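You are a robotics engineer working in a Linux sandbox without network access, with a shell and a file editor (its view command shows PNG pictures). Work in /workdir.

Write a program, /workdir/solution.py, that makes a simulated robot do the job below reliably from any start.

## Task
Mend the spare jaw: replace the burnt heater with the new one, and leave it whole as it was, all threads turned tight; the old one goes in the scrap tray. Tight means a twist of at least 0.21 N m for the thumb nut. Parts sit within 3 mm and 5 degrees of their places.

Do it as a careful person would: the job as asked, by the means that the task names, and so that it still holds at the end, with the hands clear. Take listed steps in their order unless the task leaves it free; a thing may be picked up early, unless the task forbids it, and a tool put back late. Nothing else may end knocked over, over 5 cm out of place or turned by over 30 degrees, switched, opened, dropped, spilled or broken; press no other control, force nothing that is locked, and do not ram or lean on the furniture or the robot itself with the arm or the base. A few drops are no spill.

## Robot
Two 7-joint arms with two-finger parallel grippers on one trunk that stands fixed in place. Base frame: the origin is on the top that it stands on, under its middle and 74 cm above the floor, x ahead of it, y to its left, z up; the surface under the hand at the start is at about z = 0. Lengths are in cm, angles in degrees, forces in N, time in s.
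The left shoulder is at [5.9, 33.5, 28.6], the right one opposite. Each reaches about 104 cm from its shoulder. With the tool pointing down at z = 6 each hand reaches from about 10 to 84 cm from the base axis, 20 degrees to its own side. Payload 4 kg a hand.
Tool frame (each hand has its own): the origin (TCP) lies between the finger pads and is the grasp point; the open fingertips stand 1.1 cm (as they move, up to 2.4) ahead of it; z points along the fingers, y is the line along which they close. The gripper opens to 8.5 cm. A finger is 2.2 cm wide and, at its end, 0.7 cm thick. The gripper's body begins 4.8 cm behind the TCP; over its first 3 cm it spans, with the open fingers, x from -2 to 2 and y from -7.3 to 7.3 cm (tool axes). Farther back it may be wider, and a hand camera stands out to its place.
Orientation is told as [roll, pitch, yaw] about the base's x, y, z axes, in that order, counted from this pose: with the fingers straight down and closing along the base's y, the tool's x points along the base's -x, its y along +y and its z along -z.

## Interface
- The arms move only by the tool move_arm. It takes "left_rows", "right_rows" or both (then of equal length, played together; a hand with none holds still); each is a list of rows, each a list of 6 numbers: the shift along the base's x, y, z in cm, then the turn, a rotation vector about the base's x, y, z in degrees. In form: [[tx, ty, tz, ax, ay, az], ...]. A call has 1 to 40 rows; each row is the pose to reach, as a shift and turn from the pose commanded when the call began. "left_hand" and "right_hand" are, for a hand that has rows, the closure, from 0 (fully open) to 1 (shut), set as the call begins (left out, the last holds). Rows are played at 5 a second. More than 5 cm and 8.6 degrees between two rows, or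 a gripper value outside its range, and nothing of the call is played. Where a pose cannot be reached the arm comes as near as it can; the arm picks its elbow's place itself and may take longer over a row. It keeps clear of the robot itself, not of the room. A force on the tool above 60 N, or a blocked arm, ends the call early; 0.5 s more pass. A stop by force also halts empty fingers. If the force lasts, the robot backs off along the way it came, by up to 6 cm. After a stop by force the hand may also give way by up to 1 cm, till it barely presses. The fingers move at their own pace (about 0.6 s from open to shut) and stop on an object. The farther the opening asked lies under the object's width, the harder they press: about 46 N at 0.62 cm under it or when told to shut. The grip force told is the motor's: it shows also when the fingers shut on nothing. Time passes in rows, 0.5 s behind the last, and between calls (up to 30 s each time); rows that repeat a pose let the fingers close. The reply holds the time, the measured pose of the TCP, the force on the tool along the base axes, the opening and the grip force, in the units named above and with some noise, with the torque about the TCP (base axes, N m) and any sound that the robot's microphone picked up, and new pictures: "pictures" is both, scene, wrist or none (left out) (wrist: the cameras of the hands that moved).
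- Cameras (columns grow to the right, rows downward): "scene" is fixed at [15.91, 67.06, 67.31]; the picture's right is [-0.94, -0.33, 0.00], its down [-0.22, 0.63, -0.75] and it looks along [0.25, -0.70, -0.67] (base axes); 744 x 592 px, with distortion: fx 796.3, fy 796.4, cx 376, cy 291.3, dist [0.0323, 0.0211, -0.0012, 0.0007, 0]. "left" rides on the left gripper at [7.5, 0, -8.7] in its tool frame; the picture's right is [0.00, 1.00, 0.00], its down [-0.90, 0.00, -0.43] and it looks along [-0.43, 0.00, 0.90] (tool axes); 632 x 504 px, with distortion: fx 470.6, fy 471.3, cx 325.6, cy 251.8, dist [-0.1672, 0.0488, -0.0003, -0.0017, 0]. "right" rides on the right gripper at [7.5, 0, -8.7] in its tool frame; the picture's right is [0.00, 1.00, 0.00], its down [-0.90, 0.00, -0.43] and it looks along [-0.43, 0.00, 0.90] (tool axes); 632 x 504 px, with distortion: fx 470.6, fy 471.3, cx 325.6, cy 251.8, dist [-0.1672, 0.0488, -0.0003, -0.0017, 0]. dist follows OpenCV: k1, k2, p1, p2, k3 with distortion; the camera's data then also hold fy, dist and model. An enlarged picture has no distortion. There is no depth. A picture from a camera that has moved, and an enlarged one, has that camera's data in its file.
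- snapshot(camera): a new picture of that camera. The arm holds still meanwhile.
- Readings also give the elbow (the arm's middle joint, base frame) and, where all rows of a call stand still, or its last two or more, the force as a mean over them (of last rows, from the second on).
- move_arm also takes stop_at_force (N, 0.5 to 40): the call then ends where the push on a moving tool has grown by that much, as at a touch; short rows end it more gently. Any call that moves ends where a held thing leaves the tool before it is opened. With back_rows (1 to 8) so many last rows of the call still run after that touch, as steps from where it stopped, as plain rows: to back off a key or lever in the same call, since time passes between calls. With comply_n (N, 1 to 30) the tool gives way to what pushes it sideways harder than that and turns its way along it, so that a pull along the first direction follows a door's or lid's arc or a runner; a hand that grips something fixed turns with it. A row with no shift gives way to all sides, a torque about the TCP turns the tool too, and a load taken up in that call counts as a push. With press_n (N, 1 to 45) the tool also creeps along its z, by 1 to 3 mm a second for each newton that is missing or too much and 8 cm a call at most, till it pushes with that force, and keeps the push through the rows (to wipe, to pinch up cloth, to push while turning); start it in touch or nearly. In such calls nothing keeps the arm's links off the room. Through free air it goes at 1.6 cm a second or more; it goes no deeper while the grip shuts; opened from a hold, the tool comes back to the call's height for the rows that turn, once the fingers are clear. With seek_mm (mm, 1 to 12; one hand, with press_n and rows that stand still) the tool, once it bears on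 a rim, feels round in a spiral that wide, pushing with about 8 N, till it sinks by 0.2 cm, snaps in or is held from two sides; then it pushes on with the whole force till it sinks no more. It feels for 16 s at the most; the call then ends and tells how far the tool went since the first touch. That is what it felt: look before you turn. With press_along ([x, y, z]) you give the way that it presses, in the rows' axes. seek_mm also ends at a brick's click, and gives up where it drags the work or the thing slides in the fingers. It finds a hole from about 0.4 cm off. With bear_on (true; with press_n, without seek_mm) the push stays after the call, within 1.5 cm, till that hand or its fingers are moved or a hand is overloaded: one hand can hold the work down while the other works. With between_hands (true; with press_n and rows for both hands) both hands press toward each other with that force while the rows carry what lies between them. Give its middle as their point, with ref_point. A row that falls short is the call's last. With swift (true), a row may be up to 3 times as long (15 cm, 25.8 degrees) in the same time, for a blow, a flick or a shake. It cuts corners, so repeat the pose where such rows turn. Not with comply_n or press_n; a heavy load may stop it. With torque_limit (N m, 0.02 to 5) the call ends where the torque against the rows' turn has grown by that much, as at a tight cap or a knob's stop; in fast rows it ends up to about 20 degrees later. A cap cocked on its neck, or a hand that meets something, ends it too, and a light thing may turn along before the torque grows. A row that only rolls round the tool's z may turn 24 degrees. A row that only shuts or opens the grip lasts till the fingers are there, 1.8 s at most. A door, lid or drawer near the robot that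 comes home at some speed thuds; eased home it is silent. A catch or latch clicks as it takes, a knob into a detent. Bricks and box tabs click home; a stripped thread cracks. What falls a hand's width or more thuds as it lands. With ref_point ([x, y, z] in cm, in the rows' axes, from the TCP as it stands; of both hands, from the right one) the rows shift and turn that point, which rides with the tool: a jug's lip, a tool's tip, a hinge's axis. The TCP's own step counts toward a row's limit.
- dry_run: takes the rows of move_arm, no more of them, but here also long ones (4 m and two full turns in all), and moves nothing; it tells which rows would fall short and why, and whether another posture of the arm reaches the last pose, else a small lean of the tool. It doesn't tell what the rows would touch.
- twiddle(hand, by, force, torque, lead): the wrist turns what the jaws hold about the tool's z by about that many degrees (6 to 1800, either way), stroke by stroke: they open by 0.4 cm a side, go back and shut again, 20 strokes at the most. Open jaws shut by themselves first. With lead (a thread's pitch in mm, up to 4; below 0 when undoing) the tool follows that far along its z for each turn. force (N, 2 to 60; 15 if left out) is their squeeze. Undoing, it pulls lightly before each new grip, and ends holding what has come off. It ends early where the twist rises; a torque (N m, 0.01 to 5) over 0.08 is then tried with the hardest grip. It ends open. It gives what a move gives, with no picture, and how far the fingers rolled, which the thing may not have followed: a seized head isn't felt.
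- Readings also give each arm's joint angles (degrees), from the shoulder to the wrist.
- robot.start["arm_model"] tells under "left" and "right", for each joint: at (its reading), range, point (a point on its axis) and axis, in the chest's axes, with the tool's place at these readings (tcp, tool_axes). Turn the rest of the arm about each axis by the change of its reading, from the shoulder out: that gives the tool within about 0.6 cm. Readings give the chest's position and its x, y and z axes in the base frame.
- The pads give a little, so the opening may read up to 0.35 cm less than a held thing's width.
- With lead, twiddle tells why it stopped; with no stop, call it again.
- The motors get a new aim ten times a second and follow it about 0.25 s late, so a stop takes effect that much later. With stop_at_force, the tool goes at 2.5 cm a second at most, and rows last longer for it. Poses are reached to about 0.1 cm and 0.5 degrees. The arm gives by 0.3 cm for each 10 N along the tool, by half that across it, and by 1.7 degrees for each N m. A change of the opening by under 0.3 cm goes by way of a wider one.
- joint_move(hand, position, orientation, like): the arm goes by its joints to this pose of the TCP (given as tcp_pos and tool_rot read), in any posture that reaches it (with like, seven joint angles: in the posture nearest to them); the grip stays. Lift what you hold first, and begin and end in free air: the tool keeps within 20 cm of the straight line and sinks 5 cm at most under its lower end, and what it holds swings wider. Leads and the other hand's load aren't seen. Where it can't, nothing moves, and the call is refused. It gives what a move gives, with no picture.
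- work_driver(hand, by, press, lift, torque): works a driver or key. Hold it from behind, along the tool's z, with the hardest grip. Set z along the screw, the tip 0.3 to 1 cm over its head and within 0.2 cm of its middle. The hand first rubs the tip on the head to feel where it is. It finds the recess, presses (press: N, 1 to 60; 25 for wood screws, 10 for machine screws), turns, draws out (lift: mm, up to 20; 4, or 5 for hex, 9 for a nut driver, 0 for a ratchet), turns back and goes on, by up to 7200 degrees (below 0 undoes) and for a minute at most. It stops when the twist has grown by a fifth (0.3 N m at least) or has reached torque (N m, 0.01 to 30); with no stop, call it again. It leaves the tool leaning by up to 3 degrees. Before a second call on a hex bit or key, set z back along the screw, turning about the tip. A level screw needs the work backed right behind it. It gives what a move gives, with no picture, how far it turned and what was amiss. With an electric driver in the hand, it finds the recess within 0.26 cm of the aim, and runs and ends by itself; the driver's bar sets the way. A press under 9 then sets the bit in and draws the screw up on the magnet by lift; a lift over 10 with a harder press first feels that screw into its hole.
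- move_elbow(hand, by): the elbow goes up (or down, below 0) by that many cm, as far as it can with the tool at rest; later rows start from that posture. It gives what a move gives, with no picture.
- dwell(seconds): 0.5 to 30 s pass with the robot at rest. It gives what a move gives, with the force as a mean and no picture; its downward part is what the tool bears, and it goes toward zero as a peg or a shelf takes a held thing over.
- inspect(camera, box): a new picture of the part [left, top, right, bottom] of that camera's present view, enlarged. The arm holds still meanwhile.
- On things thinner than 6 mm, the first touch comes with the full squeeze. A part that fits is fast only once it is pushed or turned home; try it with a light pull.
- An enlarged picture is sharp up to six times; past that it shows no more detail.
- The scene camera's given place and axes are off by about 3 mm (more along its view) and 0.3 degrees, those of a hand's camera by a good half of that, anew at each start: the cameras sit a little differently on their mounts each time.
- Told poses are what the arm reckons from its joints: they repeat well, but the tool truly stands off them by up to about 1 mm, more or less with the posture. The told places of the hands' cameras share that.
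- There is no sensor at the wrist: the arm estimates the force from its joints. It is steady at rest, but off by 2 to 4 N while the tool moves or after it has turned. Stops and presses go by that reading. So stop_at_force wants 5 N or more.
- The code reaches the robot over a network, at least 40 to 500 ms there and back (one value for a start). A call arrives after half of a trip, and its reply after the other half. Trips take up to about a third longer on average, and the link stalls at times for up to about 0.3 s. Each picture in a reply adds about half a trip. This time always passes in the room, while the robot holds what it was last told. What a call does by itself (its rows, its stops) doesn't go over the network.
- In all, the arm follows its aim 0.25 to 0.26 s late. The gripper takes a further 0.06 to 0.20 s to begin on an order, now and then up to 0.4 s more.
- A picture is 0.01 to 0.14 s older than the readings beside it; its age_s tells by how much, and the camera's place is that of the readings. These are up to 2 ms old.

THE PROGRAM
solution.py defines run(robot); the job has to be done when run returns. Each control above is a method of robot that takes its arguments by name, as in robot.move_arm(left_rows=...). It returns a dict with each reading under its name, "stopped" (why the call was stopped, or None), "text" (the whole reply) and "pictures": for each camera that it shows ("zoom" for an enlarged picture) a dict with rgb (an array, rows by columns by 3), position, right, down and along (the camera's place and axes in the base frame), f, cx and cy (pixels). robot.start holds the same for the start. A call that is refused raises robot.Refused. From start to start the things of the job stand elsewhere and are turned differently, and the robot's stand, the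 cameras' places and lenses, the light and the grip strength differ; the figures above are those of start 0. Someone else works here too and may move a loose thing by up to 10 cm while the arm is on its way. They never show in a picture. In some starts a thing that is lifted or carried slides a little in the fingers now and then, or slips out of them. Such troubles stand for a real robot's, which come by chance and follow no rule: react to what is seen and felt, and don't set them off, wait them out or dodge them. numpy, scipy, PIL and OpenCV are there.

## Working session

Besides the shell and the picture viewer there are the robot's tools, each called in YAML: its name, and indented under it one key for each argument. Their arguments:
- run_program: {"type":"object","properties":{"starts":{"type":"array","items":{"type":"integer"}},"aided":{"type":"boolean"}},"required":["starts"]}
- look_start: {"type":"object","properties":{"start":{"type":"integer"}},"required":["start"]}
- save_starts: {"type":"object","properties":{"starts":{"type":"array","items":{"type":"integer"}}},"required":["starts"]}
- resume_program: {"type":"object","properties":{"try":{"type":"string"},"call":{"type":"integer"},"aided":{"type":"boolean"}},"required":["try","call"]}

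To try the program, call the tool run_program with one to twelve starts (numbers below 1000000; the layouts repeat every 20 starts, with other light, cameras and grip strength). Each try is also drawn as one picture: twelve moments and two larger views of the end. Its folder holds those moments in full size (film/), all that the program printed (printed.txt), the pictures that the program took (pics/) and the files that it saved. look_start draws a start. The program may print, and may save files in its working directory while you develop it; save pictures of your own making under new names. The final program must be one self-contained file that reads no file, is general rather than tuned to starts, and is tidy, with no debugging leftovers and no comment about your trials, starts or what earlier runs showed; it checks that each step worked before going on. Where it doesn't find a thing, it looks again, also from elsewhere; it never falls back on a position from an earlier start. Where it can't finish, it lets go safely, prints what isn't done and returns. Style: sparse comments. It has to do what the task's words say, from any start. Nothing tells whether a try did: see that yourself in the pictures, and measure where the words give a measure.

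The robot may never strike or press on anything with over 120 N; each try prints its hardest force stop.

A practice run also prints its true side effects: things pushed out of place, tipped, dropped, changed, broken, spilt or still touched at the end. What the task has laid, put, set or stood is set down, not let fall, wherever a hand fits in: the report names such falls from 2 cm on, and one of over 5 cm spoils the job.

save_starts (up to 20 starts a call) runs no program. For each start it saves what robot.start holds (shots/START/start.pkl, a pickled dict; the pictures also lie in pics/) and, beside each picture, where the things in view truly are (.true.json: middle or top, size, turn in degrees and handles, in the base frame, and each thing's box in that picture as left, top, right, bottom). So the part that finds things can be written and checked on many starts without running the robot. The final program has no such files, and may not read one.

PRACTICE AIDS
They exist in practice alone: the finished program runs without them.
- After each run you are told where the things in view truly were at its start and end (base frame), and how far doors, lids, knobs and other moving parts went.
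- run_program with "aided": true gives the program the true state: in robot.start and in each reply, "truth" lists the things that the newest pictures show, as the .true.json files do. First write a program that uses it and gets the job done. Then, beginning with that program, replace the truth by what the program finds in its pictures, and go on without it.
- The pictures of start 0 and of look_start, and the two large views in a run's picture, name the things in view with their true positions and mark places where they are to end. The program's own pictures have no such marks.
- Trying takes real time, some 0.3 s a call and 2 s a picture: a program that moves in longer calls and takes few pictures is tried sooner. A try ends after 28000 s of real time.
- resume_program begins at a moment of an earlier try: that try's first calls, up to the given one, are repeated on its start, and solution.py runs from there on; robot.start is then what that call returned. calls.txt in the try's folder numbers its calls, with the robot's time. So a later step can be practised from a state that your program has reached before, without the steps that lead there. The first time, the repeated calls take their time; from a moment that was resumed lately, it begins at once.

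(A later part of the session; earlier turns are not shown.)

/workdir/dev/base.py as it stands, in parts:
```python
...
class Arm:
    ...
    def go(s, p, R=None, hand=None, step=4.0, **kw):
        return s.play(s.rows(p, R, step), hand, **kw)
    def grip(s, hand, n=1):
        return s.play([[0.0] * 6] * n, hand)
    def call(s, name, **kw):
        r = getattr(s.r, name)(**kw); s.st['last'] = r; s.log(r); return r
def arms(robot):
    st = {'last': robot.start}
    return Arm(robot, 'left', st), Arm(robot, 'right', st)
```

View /workdir/pics/a.png

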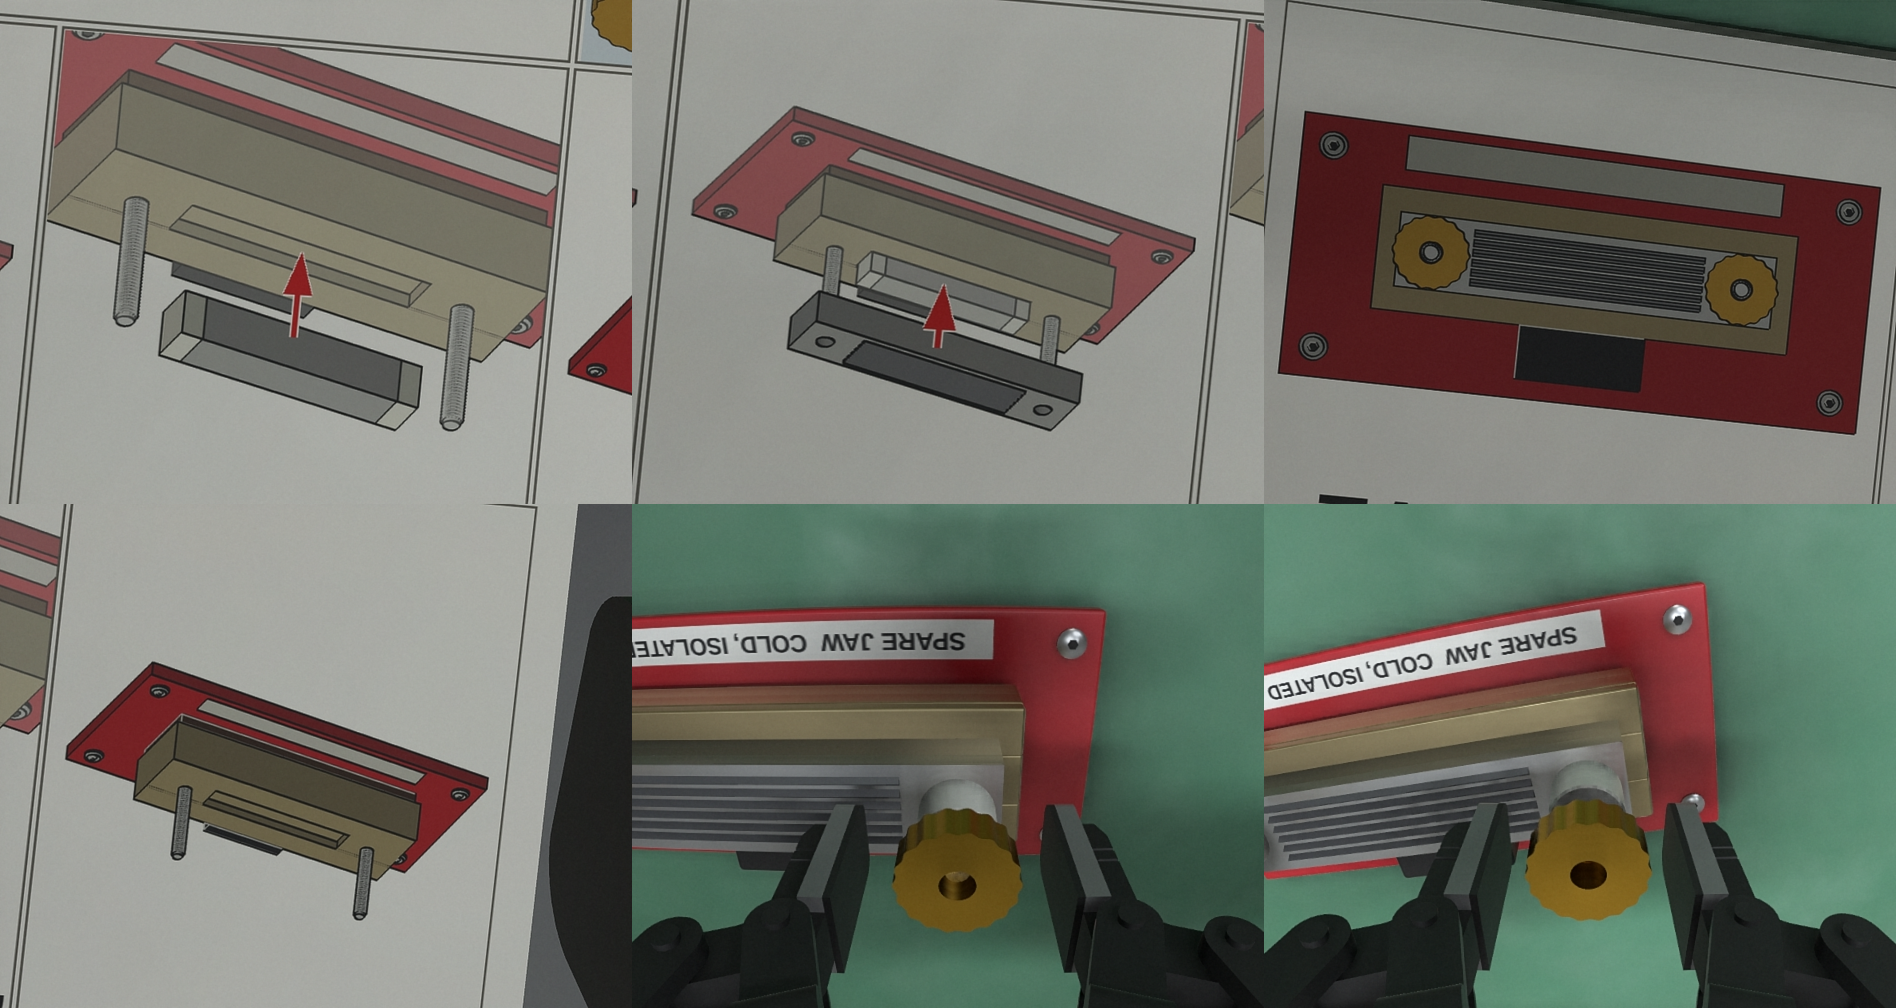

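```bash
cd /workdir; cat runs/003_start0/calls.txt | tr '\n' ';'; cat > dev/e3.py <<'EOF'
def tr(robot, *names):
    for t in robot.snapshot(camera='scene')['truth']:
        if any(n in t['name'] for n in names): print('     T', t['name'], t.get('centre'), t.get('yaw'), t.get('tilt'))
def run(robot):
    L, R = arms(robot)
    r = L.call('twiddle', hand='left', by=-720, force=15, lead=-1.25, torque=1.0)
    print({k: v for k, v in r.items() if k not in ('pictures', 'truth', 'text') and not k.startswith('right')})
    tr(robot, 'nut')
    L.grip(0.8, 4)
    L.go(L.p + [0, 0, 0.5], stop_at_force=8)
    tr(robot, 'nut')
    L.go(L.p + [0, 0, 2], stop_at_force=8, pictures='wrist')
    tr(robot, 'nut')
EOF
cat dev/base.py dev/e3.py > solution.py
```

```text
1 2.3 s move_arm;2 3.9 s move_arm;3 5.9 s move_arm;4 6.1 s inspect;5 6.5 s inspect;6 6.8 s inspect;7 7.8 s move_arm;8 8.0 s inspect;9 9.8 s move_arm;10 11.1 s move_arm;11 12.0 s move_arm;12 71.3 s twiddle;13 71.5 s snapshot;14 71.8 s snapshot;15 143.1 s twiddle;16 143.3 s snapshot;17 143.6 s snapshot;18 215.6 s twiddle;19 215.8 s snapshot;20 216.1 s snapshot;21 283.4 s twiddle;22 283.6 s snapshot;23 283.9 s snapshot;
```

resume_program:
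  try: "runs/003_start0"
  call: 20
  aided: true

```text
start 0: the program ran to its end; ended at 289 s after 7 calls; force stops 0; side effects: sj nut0 is still touched; picture: runs/004_start0/film.png
truly, at the start (base frame, cm): new heater middle [27.7, 23.2, 0.8], turned 152.0 degrees; crimp bar middle [31.5, -5.0, 5.0], turned -90.0 degrees; spacer sleeve middle [31.5, 1.2, 6.6], turned -90.0 degrees; spacer sleeve middle [31.5, -11.2, 6.6], turned -90.0 degrees; thumb nut middle [31.5, 1.2, 8.2], turned -90.0 degrees; thumb nut middle [31.5, -11.2, 8.2], turned -90.0 degrees; scrap top [31.5, -30.0, 0.5], turned -90.0 degrees; leaflet middle [60.8, -8.4, 13.3], turned -101.0 degrees; scrap tray middle [31.5, -30.0, 1.5], turned -90.0 degrees
truly, at the end (base frame, cm): new heater middle [27.7, 23.2, 0.8], turned 152.0 degrees; crimp bar middle [31.5, -5.0, 5.0], turned -90.0 degrees; spacer sleeve middle [31.5, 1.2, 6.6], turned -90.0 degrees; spacer sleeve middle [31.5, -11.2, 6.6], turned -90.0 degrees; thumb nut middle [31.5, 1.2, 11.0], turned -98.0 degrees; thumb nut middle [31.5, -11.2, 8.2], turned -90.0 degrees; scrap top [31.5, -30.0, 0.5], turned -90.0 degrees; leaflet middle [60.8, -8.4, 13.3], turned -101.0 degrees; scrap tray middle [31.5, -30.0, 1.5], turned -90.0 degrees
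t=283.4 left [31.51, 1.14, 10.14] [0.8, -0.1, -9.2] F [0.7, -0.2, 2.5] M [0.03, 0.1, 0.01] w 4.19 0.0 stop: None
     | fingers rolled: -531.0
     | strokes: 7
{'stopped': None, 'time': 283.4, 'left_tcp_pos': [31.51, 1.14, 10.14], 'left_tool_rot': [0.8, -0.1, -9.2], 'left_wrist_force': [0.7, -0.2, 2.5], 'left_mean force': [0.58, -0.21, 2.38], 'left_moment': [0.03, 0.1, 0.01], 'left_grip_width': 4.19, 'left_gripper_force': 0.0, 'left_joint angles': [95.5, 47.9, 71.2, 111.9, -51.8, 61.6, -171.9], 'left_elbow': [3.9, 1.5, 56.41], 'chest position': [-0.0, -0.01, 28.57], 'chest axes': [[1.0, 0.0, 0.0], [0.0, 1.0, 0.0], [0.0, 0.0, 1.0]], 'fingers rolled': -531.0, 'strokes': 7}
     T thumb nut [31.5, 1.2, 8.9] -98.0 0
     T thumb nut [31.5, -11.2, 8.2] -90.0 0
t=285.6 left [31.52, 1.18, 10.15] [0.9, -0.1, -9.2] F [1.2, 1.6, 2.4] M [0.0, 0.08, -0.01] w 2.82 46.2 stop: None
     | left joints allow a turn about the tool's z of: [360.0, -10.0]
t=286.8 left [31.52, 1.15, 10.15] [0.8, -0.1, -9.2] F [-0.3, -0.2, -0.1] M [-0.01, -0.05, -0.01] w 2.82 45.8 stop: stopped in row 1 (left hand): the force on the tool changed by as much as was asked; the commanded pose now lies on the row's line, as far along as the tool got
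     | left joints allow a turn about the tool's z of: [360.0, -10.0]
     | stopped in row 1 (left hand): the force on the tool changed by as much as was asked; the commanded pose now lies on the row's line, as far along as the tool got
     T thumb nut [31.5, 1.2, 8.9] -98.0 0
     T thumb nut [31.5, -11.2, 8.2] -90.0 0
t=288.6 left [31.54, 1.14, 12.16] [0.9, -0.1, -9.2] F [0.0, 1.3, -1.8] M [-0.12, -0.11, -0.07] w 2.82 45.9 stop: None
     | left joints allow a turn about the tool's z of: [360.0, -20.0]
     T thumb nut [31.5, 1.2, 11.0] -98.0 0
     T thumb nut [31.5, -11.2, 8.2] -90.0 0
```

```bash
cd /workdir; cat > dev/base.py <<'EOF'
import numpy as np, cv2
from scipy.spatial.transform import Rotation as Rot
DOWN = np.diag([-1.0, 1.0, -1.0])
def rz(a): return Rot.from_euler('z', a, degrees=True).as_matrix()
def pose(yaw=0, pitch=0): return rz(yaw) @ Rot.from_euler('y', pitch, degrees=True).as_matrix() @ DOWN
def clos(w): return float(np.clip(1 - w / 8.6, 0, 1))
class Arm:
    def __init__(s, robot, side, st):
        s.r, s.side, s.st = robot, side, st
        s.sync()
    def sync(s): s.cp, s.cR = s.p, s.R
    def g(s, k): return s.st['last'][s.side + '_' + k]
    @property
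    def p(s): return np.array(s.g('tcp_pos'), float)
    @property
    def R(s): return Rot.from_euler('xyz', s.g('tool_rot'), degrees=True).as_matrix() @ DOWN
    def rows(s, p, R=None, step=4.0, turn=8.0):
        d = np.asarray(p, float) - s.cp
        v = np.zeros(3) if R is None else Rot.from_matrix(R @ s.cR.T).as_rotvec(degrees=True)
        n = int(max(1, np.ceil(np.linalg.norm(d) / step), np.ceil(np.linalg.norm(v) / turn)))
        return [[float(x) for x in np.r_[d, v] * (i + 1) / n] for i in range(n)]
    def play(s, rows, hand=None, tag='', **kw):
        kw[s.side + '_rows'] = rows
        if hand is not None: kw[s.side + '_hand'] = hand
        r = s.r.move_arm(**kw); s.st['last'] = r
        d, v = np.array(rows[-1][:3]), np.array(rows[-1][3:])
        if r['stopped'] or 'press_n' in kw:
            if np.linalg.norm(v) > 1: s.sync()
            elif np.linalg.norm(d) > 0:
                u = d / np.linalg.norm(d); s.cp = s.cp + u * ((s.p - s.cp) @ u)
            else: s.cp = s.p
        else:
            s.cp = s.cp + d; s.cR = Rot.from_rotvec(v, degrees=True).as_matrix() @ s.cR
        s.log(r, tag)
        return r
    def log(s, r, tag=''):
        print('t=%.1f' % r['time'], tag, s.side[0], s.g('tcp_pos'), s.g('tool_rot'), 'e', (s.p - s.cp).round(2), 'F', s.g('wrist_force'), 'M', s.g('moment'), 'w', s.g('grip_width'), s.g('gripper_force'), 'j', [round(x) for x in s.g('joint angles')])
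        known = ('time:', 'left_', 'right_', 'chest ', 'left joints allow', 'right joints allow')
        for l in r['text'].split('\n'):
            if not l.startswith(known): print('     |', l[:400])
    def go(s, p, R=None, hand=None, step=4.0, **kw):
        return s.play(s.rows(p, R, step), hand, **kw)
    def by(s, d, **kw): return s.go(s.cp + d, **kw)
    def spin(s, yaw, dz=0, rate=23.5, **kw):
        n = int(np.ceil(abs(yaw) / rate))
        return s.play([[0, 0, dz * (i + 1) / n, 0, 0, yaw * (i + 1) / n] for i in range(n)], **kw)
    def grip(s, hand, n=1, **kw):
        return s.play([[0.0] * 6] * n, hand, **kw)
    def call(s, name, **kw):
        r = getattr(s.r, name)(**kw); s.st['last'] = r
        if name != 'dwell': s.sync()
        s.log(r, name); return r
def arms(robot):
    st = {'last': robot.start}
    return Arm(robot, 'left', st), Arm(robot, 'right', st)
def tr(robot, *names):
    T = robot.snapshot(camera='scene')['truth']
    for t in T:
        if any(n in t['name'] for n in names): print('     T', t['name'], t.get('centre'), t.get('yaw'), t.get('tilt'))
    return T
EOF
cat > dev/e4.py <<'EOF'
def run(robot):
    L, R = arms(robot)
    nut = np.array([t for t in robot.start['truth'] if 'nut' in t['name']][0]['centre'])
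    R.go([35, -35, 35], pose(0))
    L.go([30, 15, 36], pose(90))
    L.go([nut[0], nut[1], 16], pose(90), hand=0.5)
    L.call('dwell', seconds=1)
    L.go([nut[0], nut[1], 9.8])
    L.call('dwell', seconds=1)
    L.grip(1.0)
    L.call('dwell', seconds=1)
    for i in range(4):
        L.spin(3); L.call('dwell', seconds=0.5)
    L.spin(60); L.call('dwell', seconds=0.5)
    tr(robot, 'nut')
    L.spin(-40); L.call('dwell', seconds=0.5)
    for i in range(14):
        L.spin(-5); L.call('dwell', seconds=0.5)
        if i % 4 == 1: tr(robot, 'nut')
EOF
cat dev/base.py dev/e4.py > solution.py
```

```text
(no output)
```

run_program:
  starts: [0,2,8,19]
  aided: true

```text
start 0: the program ran to its end; ended at 61 s after 53 calls; force stops 0; side effects: sj nut0 is still touched; picture: runs/005_start0/film.png
truly, at the start (base frame, cm): new heater middle [27.7, 23.2, 0.8], turned 152.0 degrees; crimp bar middle [31.5, -5.0, 5.0], turned -90.0 degrees; spacer sleeve middle [31.5, 1.2, 6.6], turned -90.0 degrees; spacer sleeve middle [31.5, -11.2, 6.6], turned -90.0 degrees; thumb nut middle [31.5, 1.2, 8.2], turned -90.0 degrees; thumb nut middle [31.5, -11.2, 8.2], turned -90.0 degrees; scrap top [31.5, -30.0, 0.5], turned -90.0 degrees; leaflet middle [60.8, -8.4, 13.3], turned -101.0 degrees; scrap tray middle [31.5, -30.0, 1.5], turned -90.0 degrees
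truly, at the end (base frame, cm): new heater middle [27.7, 23.2, 0.8], turned 152.0 degrees; crimp bar middle [31.5, -5.0, 5.0], turned -90.0 degrees; spacer sleeve middle [31.5, 1.2, 6.6], turned -90.0 degrees; spacer sleeve middle [31.5, -11.2, 6.6], turned -90.0 degrees; thumb nut middle [31.5, 1.2, 8.2], turned -111.0 degrees; thumb nut middle [31.5, -11.2, 8.2], turned -90.0 degrees; scrap top [31.5, -30.0, 0.5], turned -90.0 degrees; leaflet middle [60.8, -8.4, 13.3], turned -101.0 degrees; scrap tray middle [31.5, -30.0, 1.5], turned -90.0 degrees
 33, -27, 110, 21, 42, 21]
t=44.8 dwell l [31.47, 1.2, 9.76] [0.1, 0.1, 87.1] e [-0.03  0.   -0.04] F [1.5, 0.2, 6.0] M [0.06, 0.23, -0.1] w 2.82 45.6 j [32, 33, -27, 110, 21, 42, 21]
t=45.7  l [31.46, 1.2, 9.76] [0.1, 0.1, 82.3] e [-0.04  0.   -0.04] F [1.5, -0.1, 6.6] M [0.07, 0.3, 0.32] w 2.82 45.7 j [31, 33, -28, 110, 22, 42, 25]
t=46.9 dwell l [31.46, 1.2, 9.76] [0.1, 0.0, 82.1] e [-0.04  0.   -0.04] F [2.3, -0.2, 7.1] M [0.04, 0.21, 0.17] w 2.82 45.9 j [31, 33, -28, 110, 22, 42, 25]
t=47.8  l [31.46, 1.21, 9.76] [0.1, 0.0, 77.7] e [-0.04  0.01 -0.04] F [1.6, -1.6, 6.7] M [0.22, 0.08, 0.26] w 2.82 45.8 j [31, 34, -29, 110, 24, 42, 29]
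t=49.0 dwell l [31.46, 1.21, 9.76] [0.1, 0.0, 77.4] e [-0.04  0.01 -0.04] F [1.9, -1.0, 6.2] M [0.22, 0.08, 0.12] w 2.82 45.6 j [30, 34, -29, 110, 24, 42, 29]
t=49.9  l [31.46, 1.21, 9.76] [0.1, 0.0, 72.8] e [-0.04  0.01 -0.04] F [1.4, -1.8, 6.7] M [0.36, 0.32, 0.21] w 2.82 45.8 j [30, 34, -30, 110, 25, 42, 33]
t=51.1 dwell l [31.46, 1.21, 9.75] [0.1, 0.0, 72.5] e [-0.04  0.01 -0.05] F [1.7, -1.6, 7.7] M [0.43, 0.29, -0.04] w 2.82 46.0 j [30, 34, -31, 110, 25, 42, 33]
     T thumb nut [31.5, 1.2, 8.2] -105.0 0
t=52.4  l [31.46, 1.2, 9.75] [0.1, 0.0, 68.2] e [-0.04  0.   -0.05] F [0.2, -0.1, 6.0] M [0.05, 0.04, 0.4] w 2.85 45.9 j [29, 34, -32, 110, 26, 43, 36]
t=53.6 dwell l [31.46, 1.2, 9.75] [0.0, 0.0, 67.6] e [-0.04  0.   -0.05] F [1.4, -0.4, 5.6] M [0.29, 0.35, 0.25] w 2.85 46.5 j [29, 34, -32, 110, 26, 43, 37]
t=55.2  l [31.47, 1.25, 9.73] [0.0, 0.1, 62.7] e [-0.03  0.05 -0.07] F [2.3, 0.1, 5.3] M [-0.15, -0.02, 0.23] w 2.88 46.1 j [28, 34, -33, 110, 27, 43, 41]
t=56.4 dwell l [31.47, 1.24, 9.74] [0.0, 0.0, 62.5] e [-0.03  0.04 -0.06] F [3.2, 0.7, 4.8] M [0.1, 0.43, 0.19] w 2.88 45.5 j [28, 34, -33, 110, 27, 43, 41]
t=57.4  l [31.47, 1.25, 9.75] [0.0, 0.0, 57.7] e [-0.03  0.05 -0.05] F [0.4, 1.3, 4.6] M [0.1, 0.1, 0.24] w 2.88 45.9 j [27, 35, -35, 110, 28, 44, 44]
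t=58.6 dwell l [31.47, 1.25, 9.75] [0.0, -0.1, 57.4] e [-0.03  0.05 -0.05] F [0.1, 1.9, 4.6] M [0.09, -0.03, 0.15] w 2.88 45.3 j [27, 35, -35, 110, 28, 44, 45]
t=59.5  l [31.43, 1.16, 9.77] [0.1, -0.1, 52.3] e [-0.07 -0.04 -0.03] F [0.1, -0.1, 3.8] M [0.01, 0.11, 0.08] w 2.88 45.2 j [26, 35, -36, 110, 29, 44, 49]
t=60.7 dwell l [31.43, 1.16, 9.78] [0.1, 0.0, 52.0] e [-0.07 -0.04 -0.02] F [-0.1, -1.4, 3.8] M [-0.14, 0.0, -0.12] w 2.88 45.9 j [26, 35, -36, 110, 29, 44, 49]
     T thumb nut [31.5, 1.2, 8.2] -111.0 0
     T thumb nut [31.5, -11.2, 8.2] -90.0 0

start 2: the program ran to its end; ended at 58 s after 53 calls; force stops 0; side effects: sj nut0 is still touched; picture: runs/005_start2/film.png
truly, at the start (base frame, cm): new heater middle [32.3, 16.9, 0.8], turned -34.0 degrees; crimp bar middle [31.5, 0.0, 5.0], turned -90.0 degrees; spacer sleeve middle [31.5, 6.2, 6.6], turned -90.0 degrees; spacer sleeve middle [31.5, -6.2, 6.6], turned -90.0 degrees; thumb nut middle [31.5, 6.2, 8.2], turned -90.0 degrees; thumb nut middle [31.5, -6.2, 8.2], turned -90.0 degrees; scrap top [31.5, -25.0, 0.5], turned -90.0 degrees; leaflet middle [58.2, -12.6, 13.3], turned -89.0 degrees; scrap tray middle [31.5, -25.0, 1.5], turned -90.0 degrees
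truly, at the end (base frame, cm): new heater middle [32.3, 16.9, 0.8], turned -34.0 degrees; crimp bar middle [31.5, 0.0, 5.0], turned -90.0 degrees; spacer sleeve middle [31.5, 6.2, 6.6], turned -90.0 degrees; spacer sleeve middle [31.5, -6.2, 6.6], turned -90.0 degrees; thumb nut middle [31.5, 6.2, 8.2], turned -109.0 degrees; thumb nut middle [31.5, -6.2, 8.2], turned -90.0 degrees; scrap top [31.5, -25.0, 0.5], turned -90.0 degrees; leaflet middle [58.2, -12.6, 13.3], turned -89.0 degrees; scrap tray middle [31.5, -25.0, 1.5], turned -90.0 degrees
7, 29, 40, 18]
t=43.1 dwell l [31.52, 6.2, 9.83] [0.1, 0.0, 87.1] e [0.02 0.   0.03] F [4.9, -4.7, -1.2] M [0.53, 1.02, 0.07] w 2.79 38.7 j [20, 32, -37, 117, 29, 40, 18]
t=44.0  l [31.52, 6.2, 9.83] [0.1, 0.0, 82.4] e [0.02 0.   0.03] F [5.8, -3.6, 0.6] M [0.41, 1.2, 0.3] w 2.79 38.0 j [19, 32, -38, 117, 30, 41, 22]
t=45.2 dwell l [31.52, 6.2, 9.83] [0.1, 0.0, 82.2] e [0.02 0.   0.03] F [5.3, -3.6, 0.0] M [0.39, 1.03, 0.27] w 2.79 38.8 j [19, 32, -38, 117, 30, 41, 22]
t=46.0  l [31.52, 6.2, 9.83] [0.0, 0.0, 77.6] e [0.02 0.   0.03] F [3.4, -4.4, 0.5] M [0.52, 0.72, 0.36] w 2.79 39.0 j [18, 33, -39, 117, 31, 41, 25]
t=47.2 dwell l [31.52, 6.2, 9.83] [0.0, 0.0, 77.3] e [0.02 0.   0.03] F [4.0, -4.1, 1.0] M [0.26, 0.63, 0.22] w 2.79 38.5 j [18, 33, -39, 117, 31, 41, 25]
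t=48.1  l [31.52, 6.22, 9.82] [0.0, 0.0, 72.8] e [0.02 0.02 0.02] F [4.7, -3.9, -1.4] M [0.5, 0.91, 0.44] w 2.79 39.0 j [17, 33, -40, 117, 32, 42, 29]
t=49.3 dwell l [31.52, 6.22, 9.82] [0.0, 0.0, 72.4] e [0.02 0.02 0.02] F [5.0, -4.7, 0.1] M [0.51, 0.77, 0.31] w 2.83 38.8 j [17, 33, -41, 117, 32, 42, 29]
     T thumb nut [31.5, 6.2, 8.2] -105.0 0
     T thumb nut [31.5, -6.2, 8.2] -90.0 0
t=50.4  l [31.54, 6.24, 9.82] [0.0, 0.0, 67.9] e [0.04 0.04 0.02] F [4.4, -4.1, -0.7] M [0.52, 0.81, 0.55] w 2.83 39.2 j [16, 34, -42, 117, 33, 42, 33]
t=51.6 dwell l [31.54, 6.24, 9.82] [0.0, 0.0, 67.6] e [0.04 0.04 0.02] F [5.8, -2.9, 0.3] M [0.34, 0.79, 0.27] w 2.83 38.4 j [16, 34, -42, 117, 34, 42, 33]
t=52.4  l [31.49, 6.15, 9.81] [-0.1, -0.1, 62.9] e [-0.01 -0.05  0.01] F [3.9, -3.1, -1.0] M [0.39, 0.47, 0.39] w 2.89 39.1 j [16, 34, -43, 117, 35, 42, 36]
t=53.6 dwell l [31.49, 6.16, 9.81] [-0.1, 0.0, 62.6] e [-0.01 -0.04  0.01] F [6.5, -3.3, 1.1] M [0.48, 0.99, 0.24] w 2.89 38.9 j [16, 34, -43, 117, 35, 42, 37]
t=54.5  l [31.48, 6.15, 9.8] [-0.2, 0.0, 57.8] e [-0.02 -0.05  0.  ] F [4.0, -1.1, 0.8] M [0.22, 0.82, 0.4] w 2.89 39.0 j [15, 34, -44, 117, 36, 43, 40]
t=55.6 dwell l [31.48, 6.16, 9.8] [-0.2, 0.0, 57.5] e [-0.02 -0.04  0.  ] F [4.9, -3.5, -0.9] M [0.4, 0.98, 0.43] w 2.89 38.8 j [15, 34, -44, 117, 36, 43, 41]
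t=56.5  l [31.51, 6.2, 9.8] [-0.2, 0.0, 52.5] e [0.01 0.   0.  ] F [3.1, -2.1, 1.3] M [0.39, 0.73, 0.27] w 2.89 38.9 j [14, 35, -46, 117, 37, 43, 45]
t=57.6 dwell l [31.51, 6.2, 9.8] [-0.3, 0.0, 52.2] e [0.01 0.   0.  ] F [5.2, -2.7, 1.3] M [0.57, 1.03, 0.16] w 2.89 38.2 j [14, 35, -46, 117, 37, 43, 45]
     T thumb nut [31.5, 6.2, 8.2] -109.0 0
     T thumb nut [31.5, -6.2, 8.2] -90.0 0

start 8: the program ran to its end; ended at 61 s after 53 calls; force stops 0; side effects: sj nut0 is still touched; picture: runs/005_start8/film.png
truly, at the start (base frame, cm): new heater middle [26.9, 21.6, 0.8], turned -87.0 degrees; crimp bar middle [31.5, 0.0, 5.0], turned -90.0 degrees; spacer sleeve middle [31.5, 6.2, 6.6], turned -90.0 degrees; spacer sleeve middle [31.5, -6.2, 6.6], turned -90.0 degrees; thumb nut middle [31.5, 6.2, 8.2], turned -90.0 degrees; thumb nut middle [31.5, -6.2, 8.2], turned -90.0 degrees; scrap top [31.5, -25.0, 0.5], turned -90.0 degrees; leaflet middle [61.2, 8.2, 13.3], turned -103.0 degrees; scrap tray middle [31.5, -25.0, 1.5], turned -90.0 degrees
truly, at the end (base frame, cm): new heater middle [26.9, 21.6, 0.8], turned -87.0 degrees; crimp bar middle [31.5, 0.0, 5.0], turned -90.0 degrees; spacer sleeve middle [31.5, 6.2, 6.6], turned -90.0 degrees; spacer sleeve middle [31.5, -6.2, 6.6], turned -90.0 degrees; thumb nut middle [31.5, 6.2, 8.2], turned -109.0 degrees; thumb nut middle [31.5, -6.2, 8.2], turned -90.0 degrees; scrap top [31.5, -25.0, 0.5], turned -90.0 degrees; leaflet middle [61.2, 8.2, 13.3], turned -103.0 degrees; scrap tray middle [31.5, -25.0, 1.5], turned -90.0 degrees
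.8] [0.0, 0.1, 87.3] e [0.   0.03 0.  ] F [-2.4, -0.2, 1.3] M [-0.11, -0.14, 0.4] w 2.81 41.8 j [35, 27, -14, 118, 11, 36, 36]
t=46.1  l [31.51, 6.23, 9.8] [0.0, 0.1, 82.7] e [0.01 0.03 0.  ] F [-3.2, 0.1, 1.6] M [-0.14, -0.22, 0.53] w 2.81 41.6 j [34, 28, -16, 118, 12, 36, 39]
t=47.4 dwell l [31.5, 6.23, 9.8] [0.0, 0.1, 82.4] e [0.   0.03 0.  ] F [-2.9, 0.0, 1.5] M [-0.11, -0.17, 0.54] w 2.81 41.5 j [34, 28, -16, 118, 12, 36, 39]
t=48.3  l [31.51, 6.23, 9.8] [0.0, 0.1, 77.8] e [0.01 0.03 0.  ] F [-3.8, 0.4, 2.4] M [-0.16, -0.34, 0.5] w 2.81 42.1 j [33, 28, -17, 118, 13, 36, 43]
t=49.5 dwell l [31.51, 6.23, 9.8] [0.0, 0.1, 77.4] e [0.01 0.03 0.  ] F [-3.6, 0.1, 2.2] M [-0.24, -0.46, 0.41] w 2.81 41.6 j [33, 28, -17, 118, 13, 36, 43]
t=50.5  l [31.51, 6.25, 9.79] [-0.1, 0.1, 72.9] e [ 0.01  0.05 -0.01] F [-2.3, 0.2, 2.1] M [-0.15, -0.07, 0.71] w 2.81 41.9 j [32, 28, -19, 118, 14, 36, 47]
t=51.7 dwell l [31.51, 6.25, 9.79] [-0.1, 0.1, 72.4] e [ 0.01  0.05 -0.01] F [-2.1, -0.4, 2.7] M [-0.19, -0.32, 0.45] w 2.81 42.0 j [32, 28, -19, 118, 14, 36, 47]
     T thumb nut [31.5, 6.2, 8.2] -105.0 0
     T thumb nut [31.5, -6.2, 8.2] -90.0 0
t=52.9  l [31.52, 6.26, 9.79] [-0.1, 0.1, 68.1] e [ 0.02  0.06 -0.01] F [-2.1, -0.5, 2.2] M [-0.11, -0.13, 0.65] w 2.83 42.3 j [31, 28, -20, 118, 16, 37, 50]
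t=54.2 dwell l [31.52, 6.26, 9.79] [0.0, 0.1, 67.7] e [ 0.02  0.06 -0.01] F [-0.4, -0.2, 2.4] M [0.15, 0.24, 0.5] w 2.83 42.0 j [31, 28, -20, 118, 16, 37, 51]
t=55.1  l [31.49, 6.19, 9.78] [0.0, 0.1, 63.0] e [-0.01 -0.01 -0.02] F [-1.1, -0.4, 0.6] M [-0.12, 0.03, 0.58] w 2.89 41.8 j [30, 28, -21, 117, 17, 37, 54]
t=56.3 dwell l [31.49, 6.2, 9.78] [0.0, 0.1, 62.5] e [-0.01  0.   -0.02] F [-0.9, -0.2, 0.5] M [-0.3, -0.14, 0.34] w 2.89 41.7 j [30, 28, -22, 118, 17, 37, 55]
t=57.2  l [31.47, 6.17, 9.78] [0.0, 0.1, 57.7] e [-0.03 -0.03 -0.02] F [-0.6, 1.1, 1.5] M [-0.25, 0.08, 0.39] w 2.89 41.5 j [29, 29, -23, 118, 18, 37, 58]
t=58.5 dwell l [31.47, 6.18, 9.77] [-0.1, 0.1, 57.4] e [-0.03 -0.02 -0.03] F [-0.8, 0.7, 1.7] M [-0.5, -0.12, 0.25] w 2.89 41.8 j [29, 29, -23, 118, 18, 37, 58]
t=59.6  l [31.48, 6.2, 9.77] [-0.1, 0.1, 52.3] e [-0.02  0.   -0.03] F [-0.8, -0.8, 1.6] M [0.0, 0.03, 0.37] w 2.89 41.4 j [28, 29, -24, 118, 19, 37, 62]
t=60.8 dwell l [31.47, 6.21, 9.76] [-0.1, 0.1, 52.0] e [-0.03  0.01 -0.04] F [-1.5, 0.1, 1.5] M [-0.16, -0.27, 0.09] w 2.89 41.5 j [28, 29, -25, 118, 19, 37, 63]
     T thumb nut [31.5, 6.2, 8.2] -109.0 0
     T thumb nut [31.5, -6.2, 8.2] -90.0 0

start 19: the program ran to its end; ended at 60 s after 53 calls; force stops 0; side effects: sj nut0 is still touched; picture: runs/005_start19/film.png
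truly, at the start (base frame, cm): new heater middle [22.6, 22.8, 0.8], turned -3.0 degrees; crimp bar middle [31.5, 0.0, 5.0], turned -90.0 degrees; spacer sleeve middle [31.5, 6.2, 6.6], turned -90.0 degrees; spacer sleeve middle [31.5, -6.2, 6.6], turned -90.0 degrees; thumb nut middle [31.5, 6.2, 8.2], turned -90.0 degrees; thumb nut middle [31.5, -6.2, 8.2], turned -90.0 degrees; scrap top [31.5, -25.0, 0.5], turned -90.0 degrees; leaflet middle [57.0, -1.3, 13.3], turned -90.0 degrees; scrap tray middle [31.5, -25.0, 1.5], turned -90.0 degrees
truly, at the end (base frame, cm): new heater middle [22.6, 22.8, 0.8], turned -3.0 degrees; crimp bar middle [31.5, 0.0, 5.0], turned -90.0 degrees; spacer sleeve middle [31.5, 6.2, 6.6], turned -90.0 degrees; spacer sleeve middle [31.5, -6.2, 6.6], turned -90.0 degrees; thumb nut middle [31.5, 6.2, 8.2], turned -111.0 degrees; thumb nut middle [31.5, -6.2, 8.2], turned -90.0 degrees; scrap top [31.5, -25.0, 0.5], turned -90.0 degrees; leaflet middle [57.0, -1.3, 13.3], turned -90.0 degrees; scrap tray middle [31.5, -25.0, 1.5], turned -90.0 degrees
well l [31.51, 6.2, 9.83] [0.1, 0.1, 87.4] e [0.01 0.   0.03] F [-3.3, 2.2, 0.9] M [-0.18, -0.81, 0.3] w 2.79 47.9 j [27, 29, -25, 117, 20, 38, 27]
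t=46.0  l [31.5, 6.2, 9.83] [0.1, 0.1, 82.7] e [0.   0.   0.03] F [-2.4, 1.7, 2.0] M [-0.24, -0.5, 0.55] w 2.79 48.0 j [26, 29, -27, 117, 21, 38, 30]
t=47.2 dwell l [31.5, 6.2, 9.83] [0.1, 0.0, 82.4] e [0.   0.   0.03] F [-1.8, 1.9, 1.0] M [-0.26, -0.38, 0.42] w 2.79 47.7 j [26, 29, -27, 117, 21, 38, 31]
t=48.0  l [31.5, 6.19, 9.83] [0.1, 0.0, 77.8] e [ 0.   -0.01  0.03] F [-0.2, 1.4, 1.4] M [-0.19, -0.45, 0.59] w 2.79 48.0 j [26, 30, -28, 117, 22, 38, 34]
t=49.2 dwell l [31.5, 6.19, 9.83] [0.0, 0.0, 77.5] e [ 0.   -0.01  0.03] F [-0.7, 2.8, 0.9] M [-0.45, -0.57, 0.33] w 2.79 47.7 j [26, 30, -28, 117, 22, 38, 34]
t=50.1  l [31.51, 6.21, 9.83] [0.0, 0.0, 73.0] e [0.01 0.01 0.03] F [-2.2, 0.6, 1.5] M [-0.12, -0.58, 0.68] w 2.79 47.7 j [25, 30, -29, 117, 23, 38, 38]
t=51.3 dwell l [31.51, 6.22, 9.83] [0.0, 0.0, 72.5] e [0.01 0.02 0.03] F [-0.9, 1.4, -0.9] M [-0.29, -0.52, 0.62] w 2.79 47.8 j [25, 30, -29, 117, 23, 38, 38]
     T thumb nut [31.5, 6.2, 8.2] -105.0 0
     T thumb nut [31.5, -6.2, 8.2] -90.0 0
t=52.4  l [31.51, 6.23, 9.83] [0.0, 0.0, 67.8] e [0.01 0.03 0.03] F [0.9, 1.8, 2.8] M [-0.13, -0.05, 0.78] w 2.85 47.2 j [24, 30, -31, 117, 24, 39, 42]
t=53.6 dwell l [31.52, 6.24, 9.82] [0.0, 0.0, 67.4] e [0.02 0.04 0.02] F [-1.2, 2.4, 2.7] M [-0.15, -0.44, 0.45] w 2.85 47.6 j [24, 30, -31, 117, 24, 39, 42]
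t=54.5  l [31.51, 6.23, 9.82] [0.0, 0.0, 63.1] e [0.01 0.03 0.02] F [-2.8, 1.3, -0.3] M [-0.05, -0.55, 0.72] w 2.85 47.4 j [23, 30, -32, 117, 25, 39, 46]
t=55.7 dwell l [31.51, 6.23, 9.82] [0.0, 0.0, 62.7] e [0.01 0.03 0.02] F [-0.1, 2.8, -0.2] M [-0.17, -0.05, 0.57] w 2.85 48.0 j [23, 30, -32, 117, 25, 39, 46]
t=56.5  l [31.51, 6.21, 9.81] [-0.1, 0.0, 57.9] e [0.01 0.01 0.01] F [-0.8, 2.1, -1.0] M [-0.15, -0.38, 0.6] w 2.88 48.0 j [22, 31, -34, 117, 27, 39, 50]
t=57.7 dwell l [31.5, 6.21, 9.81] [-0.1, 0.0, 57.4] e [0.   0.01 0.01] F [0.1, 2.4, 2.6] M [-0.24, -0.04, 0.34] w 2.88 48.0 j [22, 31, -34, 117, 27, 39, 50]
t=58.6  l [31.52, 6.24, 9.81] [-0.1, 0.0, 52.8] e [0.02 0.04 0.01] F [-1.6, 1.8, 0.4] M [-0.28, -0.54, 0.41] w 2.88 47.7 j [21, 31, -35, 117, 28, 40, 54]
t=59.8 dwell l [31.52, 6.24, 9.8] [-0.2, 0.0, 52.3] e [0.02 0.04 0.  ] F [-0.5, 0.6, -1.3] M [-0.08, -0.41, 0.42] w 2.88 47.7 j [21, 31, -35, 117, 28, 40, 54]
     T thumb nut [31.5, 6.2, 8.2] -111.0 0
     T thumb nut [31.5, -6.2, 8.2] -90.0 0
```

```bash
cd /workdir; ls -la --time-style=full-iso runs/; cat runs/005_start0/printed.txt
```

```text
total 36
drwxr-xr-x 9 agent agent 4096 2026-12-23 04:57:18.474022036 +0000 .
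drwxr-xr-x 7 agent agent 4096 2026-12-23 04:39:25.006070244 +0000 ..
drwxr-xr-x 4 agent agent 4096 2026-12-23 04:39:51.246069066 +0000 002_start0
drwxr-xr-x 4 agent agent 4096 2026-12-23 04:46:09.466052081 +0000 003_start0
drwxr-xr-x 4 agent agent 4096 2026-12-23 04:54:30.390029585 +0000 004_start0
drwxr-xr-x 4 agent agent 4096 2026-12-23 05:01:25.218010955 +0000 005_start0
drwxr-xr-x 4 agent agent 4096 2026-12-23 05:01:21.122011139 +0000 005_start19
drwxr-xr-x 4 agent agent 4096 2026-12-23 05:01:12.598011522 +0000 005_start2
drwxr-xr-x 4 agent agent 4096 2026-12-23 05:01:18.250011268 +0000 005_start8
t=2.3  r [35.01, -35.0, 34.95] [0.1, -0.1, 0.0] e [ 0.01  0.   -0.05] F [1.5, -0.2, 0.3] M [-0.09, 0.16, -0.13] w 8.51 0.0 j [-96, 10, -100, 100, 9, 82, 174]
t=5.4  l [29.96, 15.02, 36.04] [0.0, -0.1, 90.2] e [-0.04  0.02  0.04] F [3.6, 0.7, 5.5] M [0.03, 0.42, -0.22] w 8.51 0.1 j [-3, -1, -39, 97, 0, 83, 54]
t=7.7  l [31.45, 1.2, 15.94] [0.1, -0.1, 89.9] e [-0.05  0.   -0.06] F [0.1, 1.3, 6.2] M [-0.1, -0.13, -0.1] w 4.22 0.0 j [25, 29, -38, 106, 22, 53, 18]
t=9.4 dwell l [31.47, 1.19, 15.99] [0.0, 0.1, 90.0] e [-0.03 -0.01 -0.01] F [0.5, 0.8, 5.3] M [0.01, -0.05, -0.05] w 4.22 0.0 j [24, 29, -38, 106, 22, 53, 18]
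t=10.5  l [31.49, 1.16, 9.76] [0.1, 0.1, 90.0] e [-0.01 -0.04 -0.04] F [1.2, 0.3, 6.1] M [-0.03, 0.15, -0.16] w 4.22 0.1 j [28, 35, -33, 110, 27, 43, 13]
t=12.3 dwell l [31.47, 1.2, 9.76] [0.0, 0.1, 90.0] e [-0.03  0.   -0.04] F [1.3, 0.7, 6.5] M [-0.08, 0.15, -0.06] w 4.22 0.1 j [28, 34, -33, 110, 27, 43, 13]
t=13.6  l [31.46, 1.2, 9.76] [0.0, 0.1, 90.0] e [-0.04  0.   -0.04] F [1.4, 0.9, 6.8] M [-0.07, 0.21, -0.08] w 2.82 46.0 j [28, 34, -33, 110, 27, 43, 13]
t=15.3 dwell l [31.46, 1.2, 9.76] [0.0, 0.1, 90.0] e [-0.04  0.   -0.04] F [1.4, 0.7, 6.6] M [-0.1, 0.21, -0.07] w 2.82 46.3 j [28, 34, -33, 110, 27, 43, 13]
t=16.2  l [31.47, 1.2, 9.76] [0.0, 0.1, 92.8] e [-0.03  0.   -0.04] F [2.5, -0.4, 7.1] M [0.07, 0.28, -0.22] w 2.82 46.2 j [29, 34, -32, 110, 26, 43, 11]
t=17.4 dwell l [31.47, 1.2, 9.76] [0.0, 0.1, 92.9] e [-0.03  0.   -0.04] F [2.4, -0.3, 7.0] M [0.07, 0.26, -0.14] w 2.82 46.2 j [29, 34, -32, 110, 26, 43, 11]
t=18.3  l [31.47, 1.2, 9.76] [0.0, 0.1, 95.9] e [-0.03  0.   -0.04] F [2.2, -1.2, 6.8] M [0.41, 0.12, -0.25] w 2.82 46.3 j [29, 34, -32, 110, 26, 43, 9]
t=19.5 dwell l [31.47, 1.2, 9.76] [0.0, 0.1, 96.0] e [-0.03  0.   -0.04] F [1.8, -1.6, 7.0] M [0.46, 0.15, -0.19] w 2.82 45.6 j [29, 34, -32, 110, 26, 43, 9]
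t=20.4  l [31.47, 1.2, 9.76] [0.0, 0.1, 99.0] e [-0.03  0.   -0.04] F [1.9, -1.9, 6.3] M [0.36, 0.23, -0.21] w 2.82 46.2 j [30, 34, -31, 110, 25, 42, 6]
t=21.6 dwell l [31.47, 1.2, 9.76] [0.0, 0.1, 99.0] e [-0.03  0.   -0.04] F [2.1, -1.4, 6.4] M [0.34, 0.22, -0.16] w 2.82 45.7 j [30, 34, -31, 110, 25, 42, 6]
t=22.5  l [31.47, 1.2, 9.76] [0.0, 0.1, 101.7] e [-0.03  0.   -0.04] F [3.1, -1.0, 7.0] M [0.3, 0.27, -0.1] w 2.82 45.9 j [30, 34, -30, 110, 24, 42, 4]
t=23.7 dwell l [31.47, 1.2, 9.76] [0.0, 0.1, 101.7] e [-0.03  0.   -0.04] F [3.2, -0.9, 6.9] M [0.25, 0.29, -0.1] w 2.82 46.2 j [30, 34, -30, 110, 24, 42, 4]
t=25.1  l [31.48, 1.21, 9.78] [0.2, 0.0, 162.1] e [-0.02  0.01 -0.02] F [3.0, 0.5, 8.0] M [0.26, 0.15, -0.14] w 2.82 46.5 j [59, 30, 12, 112, -9, 39, -24]
t=26.4 dwell l [31.48, 1.21, 9.78] [0.2, 0.0, 162.1] e [-0.02  0.01 -0.02] F [2.9, -0.6, 8.1] M [0.27, 0.19, -0.14] w 2.82 46.0 j [59, 30, 11, 112, -9, 39, -24]
     T thumb nut [31.5, 1.2, 8.2] -18.0 0
t=27.8  l [31.48, 1.2, 9.77] [0.1, 0.1, 121.7] e [-0.02  0.   -0.03] F [2.9, -1.6, 7.6] M [0.35, 0.33, 0.01] w 2.82 46.2 j [39, 31, -17, 111, 14, 40, -6]
t=29.0 dwell l [31.48, 1.2, 9.77] [0.1, 0.1, 121.8] e [-0.02  0.   -0.03] F [3.6, -1.6, 7.4] M [0.32, 0.37, -0.04] w 2.82 46.4 j [39, 31, -17, 111, 14, 40, -6]
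t=30.0  l [31.47, 1.2, 9.77] [0.1, 0.1, 116.9] e [-0.03  0.   -0.03] F [3.2, -0.2, 7.7] M [0.06, 0.26, -0.09] w 2.82 45.7 j [38, 31, -18, 111, 15, 40, -2]
t=31.3 dwell l [31.47, 1.2, 9.77] [0.1, 0.1, 116.9] e [-0.03  0.   -0.03] F [3.2, 0.0, 7.5] M [0.02, 0.27, -0.07] w 2.82 46.1 j [38, 31, -18, 111, 15, 40, -2]
t=32.2  l [31.47, 1.2, 9.77] [0.1, 0.1, 111.8] e [-0.03  0.   -0.03] F [1.9, 1.1, 7.2] M [-0.04, 0.18, -0.06] w 2.82 45.9 j [37, 32, -20, 110, 16, 40, 2]
t=33.4 dwell l [31.47, 1.2, 9.77] [0.1, 0.1, 111.8] e [-0.03  0.   -0.03] F [2.2, 1.2, 7.2] M [-0.04, 0.21, -0.09] w 2.82 45.9 j [37, 32, -20, 111, 16, 40, 2]
     T thumb nut [31.5, 1.2, 8.2] -68.0 0
t=34.6  l [31.47, 1.2, 9.76] [0.1, 0.1, 107.1] e [-0.03  0.   -0.04] F [1.6, -0.1, 8.2] M [0.16, 0.15, 0.03] w 2.82 45.7 j [36, 32, -21, 110, 17, 41, 6]
t=35.8 dwell l [31.47, 1.2, 9.76] [0.1, 0.1, 107.1] e [-0.03  0.   -0.04] F [1.9, 0.0, 7.8] M [0.11, 0.19, 0.03] w 2.82 45.9 j [36, 32, -21, 110, 17, 41, 6]
t=36.7  l [31.47, 1.2, 9.76] [0.1, 0.1, 102.2] e [-0.03  0.   -0.04] F [2.3, 0.3, 7.3] M [0.13, 0.29, 0.05] w 2.82 46.5 j [35, 32, -22, 110, 18, 41, 10]
t=38.0 dwell l [31.47, 1.2, 9.76] [0.1, 0.1, 102.2] e [-0.03  0.   -0.04] F [2.3, 0.4, 6.8] M [0.09, 0.29, 0.03] w 2.82 45.7 j [35, 32, -22, 110, 18, 41, 10]
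t=39.0  l [31.47, 1.2, 9.76] [0.1, 0.1, 97.0] e [-0.03  0.   -0.04] F [2.1, -0.4, 7.7] M [0.27, 0.31, -0.03] w 2.82 45.1 j [34, 32, -24, 110, 19, 41, 14]
t=40.2 dwell l [31.47, 1.2, 9.76] [0.1, 0.1, 97.0] e [-0.03  0.   -0.04] F [2.1, -0.4, 7.1] M [0.28, 0.28, -0.08] w 2.82 46.1 j [34, 32, -24, 110, 19, 41, 14]
t=41.1  l [31.47, 1.2, 9.76] [0.1, 0.1, 92.2] e [-0.03  0.   -0.04] F [1.8, 0.7, 6.5] M [0.03, 0.19, -0.07] w 2.82 45.6 j [33, 33, -25, 110, 20, 41, 17]
t=42.3 dwell l [31.47, 1.2, 9.76] [0.1, 0.1, 92.1] e [-0.03  0.   -0.04] F [1.9, 1.1, 6.0] M [-0.04, 0.25, -0.11] w 2.82 45.7 j [33, 33, -25, 110, 20, 41, 18]
     T thumb nut [31.5, 1.2, 8.2] -88.0 0
t=43.5  l [31.47, 1.2, 9.76] [0.1, 0.1, 87.3] e [-0.03  0.   -0.04] F [1.4, 0.0, 6.2] M [0.13, 0.26, -0.03] w 2.82 45.8 j [32, 33, -27, 110, 21, 42, 21]
t=44.8 dwell l [31.47, 1.2, 9.76] [0.1, 0.1, 87.1] e [-0.03  0.   -0.04] F [1.5, 0.2, 6.0] M [0.06, 0.23, -0.1] w 2.82 45.6 j [32, 33, -27, 110, 21, 42, 21]
t=45.7  l [31.46, 1.2, 9.76] [0.1, 0.1, 82.3] e [-0.04  0.   -0.04] F [1.5, -0.1, 6.6] M [0.07, 0.3, 0.32] w 2.82 45.7 j [31, 33, -28, 110, 22, 42, 25]
t=46.9 dwell l [31.46, 1.2, 9.76] [0.1, 0.0, 82.1] e [-0.04  0.   -0.04] F [2.3, -0.2, 7.1] M [0.04, 0.21, 0.17] w 2.82 45.9 j [31, 33, -28, 110, 22, 42, 25]
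t=47.8  l [31.46, 1.21, 9.76] [0.1, 0.0, 77.7] e [-0.04  0.01 -0.04] F [1.6, -1.6, 6.7] M [0.22, 0.08, 0.26] w 2.82 45.8 j [31, 34, -29, 110, 24, 42, 29]
t=49.0 dwell l [31.46, 1.21, 9.76] [0.1, 0.0, 77.4] e [-0.04  0.01 -0.04] F [1.9, -1.0, 6.2] M [0.22, 0.08, 0.12] w 2.82 45.6 j [30, 34, -29, 110, 24, 42, 29]
t=49.9  l [31.46, 1.21, 9.76] [0.1, 0.0, 72.8] e [-0.04  0.01 -0.04] F [1.4, -1.8, 6.7] M [0.36, 0.32, 0.21] w 2.82 45.8 j [30, 34, -30, 110, 25, 42, 33]
t=51.1 dwell l [31.46, 1.21, 9.75] [0.1, 0.0, 72.5] e [-0.04  0.01 -0.05] F [1.7, -1.6, 7.7] M [0.43, 0.29, -0.04] w 2.82 46.0 j [30, 34, -31, 110, 25, 42, 33]
     T thumb nut [31.5, 1.2, 8.2] -105.0 0
t=52.4  l [31.46, 1.2, 9.75] [0.1, 0.0, 68.2] e [-0.04  0.   -0.05] F [0.2, -0.1, 6.0] M [0.05, 0.04, 0.4] w 2.85 45.9 j [29, 34, -32, 110, 26, 43, 36]
t=53.6 dwell l [31.46, 1.2, 9.75] [0.0, 0.0, 67.6] e [-0.04  0.   -0.05] F [1.4, -0.4, 5.6] M [0.29, 0.35, 0.25] w 2.85 46.5 j [29, 34, -32, 110, 26, 43, 37]
t=55.2  l [31.47, 1.25, 9.73] [0.0, 0.1, 62.7] e [-0.03  0.05 -0.07] F [2.3, 0.1, 5.3] M [-0.15, -0.02, 0.23] w 2.88 46.1 j [28, 34, -33, 110, 27, 43, 41]
t=56.4 dwell l [31.47, 1.24, 9.74] [0.0, 0.0, 62.5] e [-0.03  0.04 -0.06] F [3.2, 0.7, 4.8] M [0.1, 0.43, 0.19] w 2.88 45.5 j [28, 34, -33, 110, 27, 43, 41]
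t=57.4  l [31.47, 1.25, 9.75] [0.0, 0.0, 57.7] e [-0.03  0.05 -0.05] F [0.4, 1.3, 4.6] M [0.1, 0.1, 0.24] w 2.88 45.9 j [27, 35, -35, 110, 28, 44, 44]
t=58.6 dwell l [31.47, 1.25, 9.75] [0.0, -0.1, 57.4] e [-0.03  0.05 -0.05] F [0.1, 1.9, 4.6] M [0.09, -0.03, 0.15] w 2.88 45.3 j [27, 35, -35, 110, 28, 44, 45]
t=59.5  l [31.43, 1.16, 9.77] [0.1, -0.1, 52.3] e [-0.07 -0.04 -0.03] F [0.1, -0.1, 3.8] M [0.01, 0.11, 0.08] w 2.88 45.2 j [26, 35, -36, 110, 29, 44, 49]
t=60.7 dwell l [31.43, 1.16, 9.78] [0.1, 0.0, 52.0] e [-0.07 -0.04 -0.02] F [-0.1, -1.4, 3.8] M [-0.14, 0.0, -0.12] w 2.88 45.9 j [26, 35, -36, 110, 29, 44, 49]
     T thumb nut [31.5, 1.2, 8.2] -111.0 0
     T thumb nut [31.5, -11.2, 8.2] -90.0 0
```

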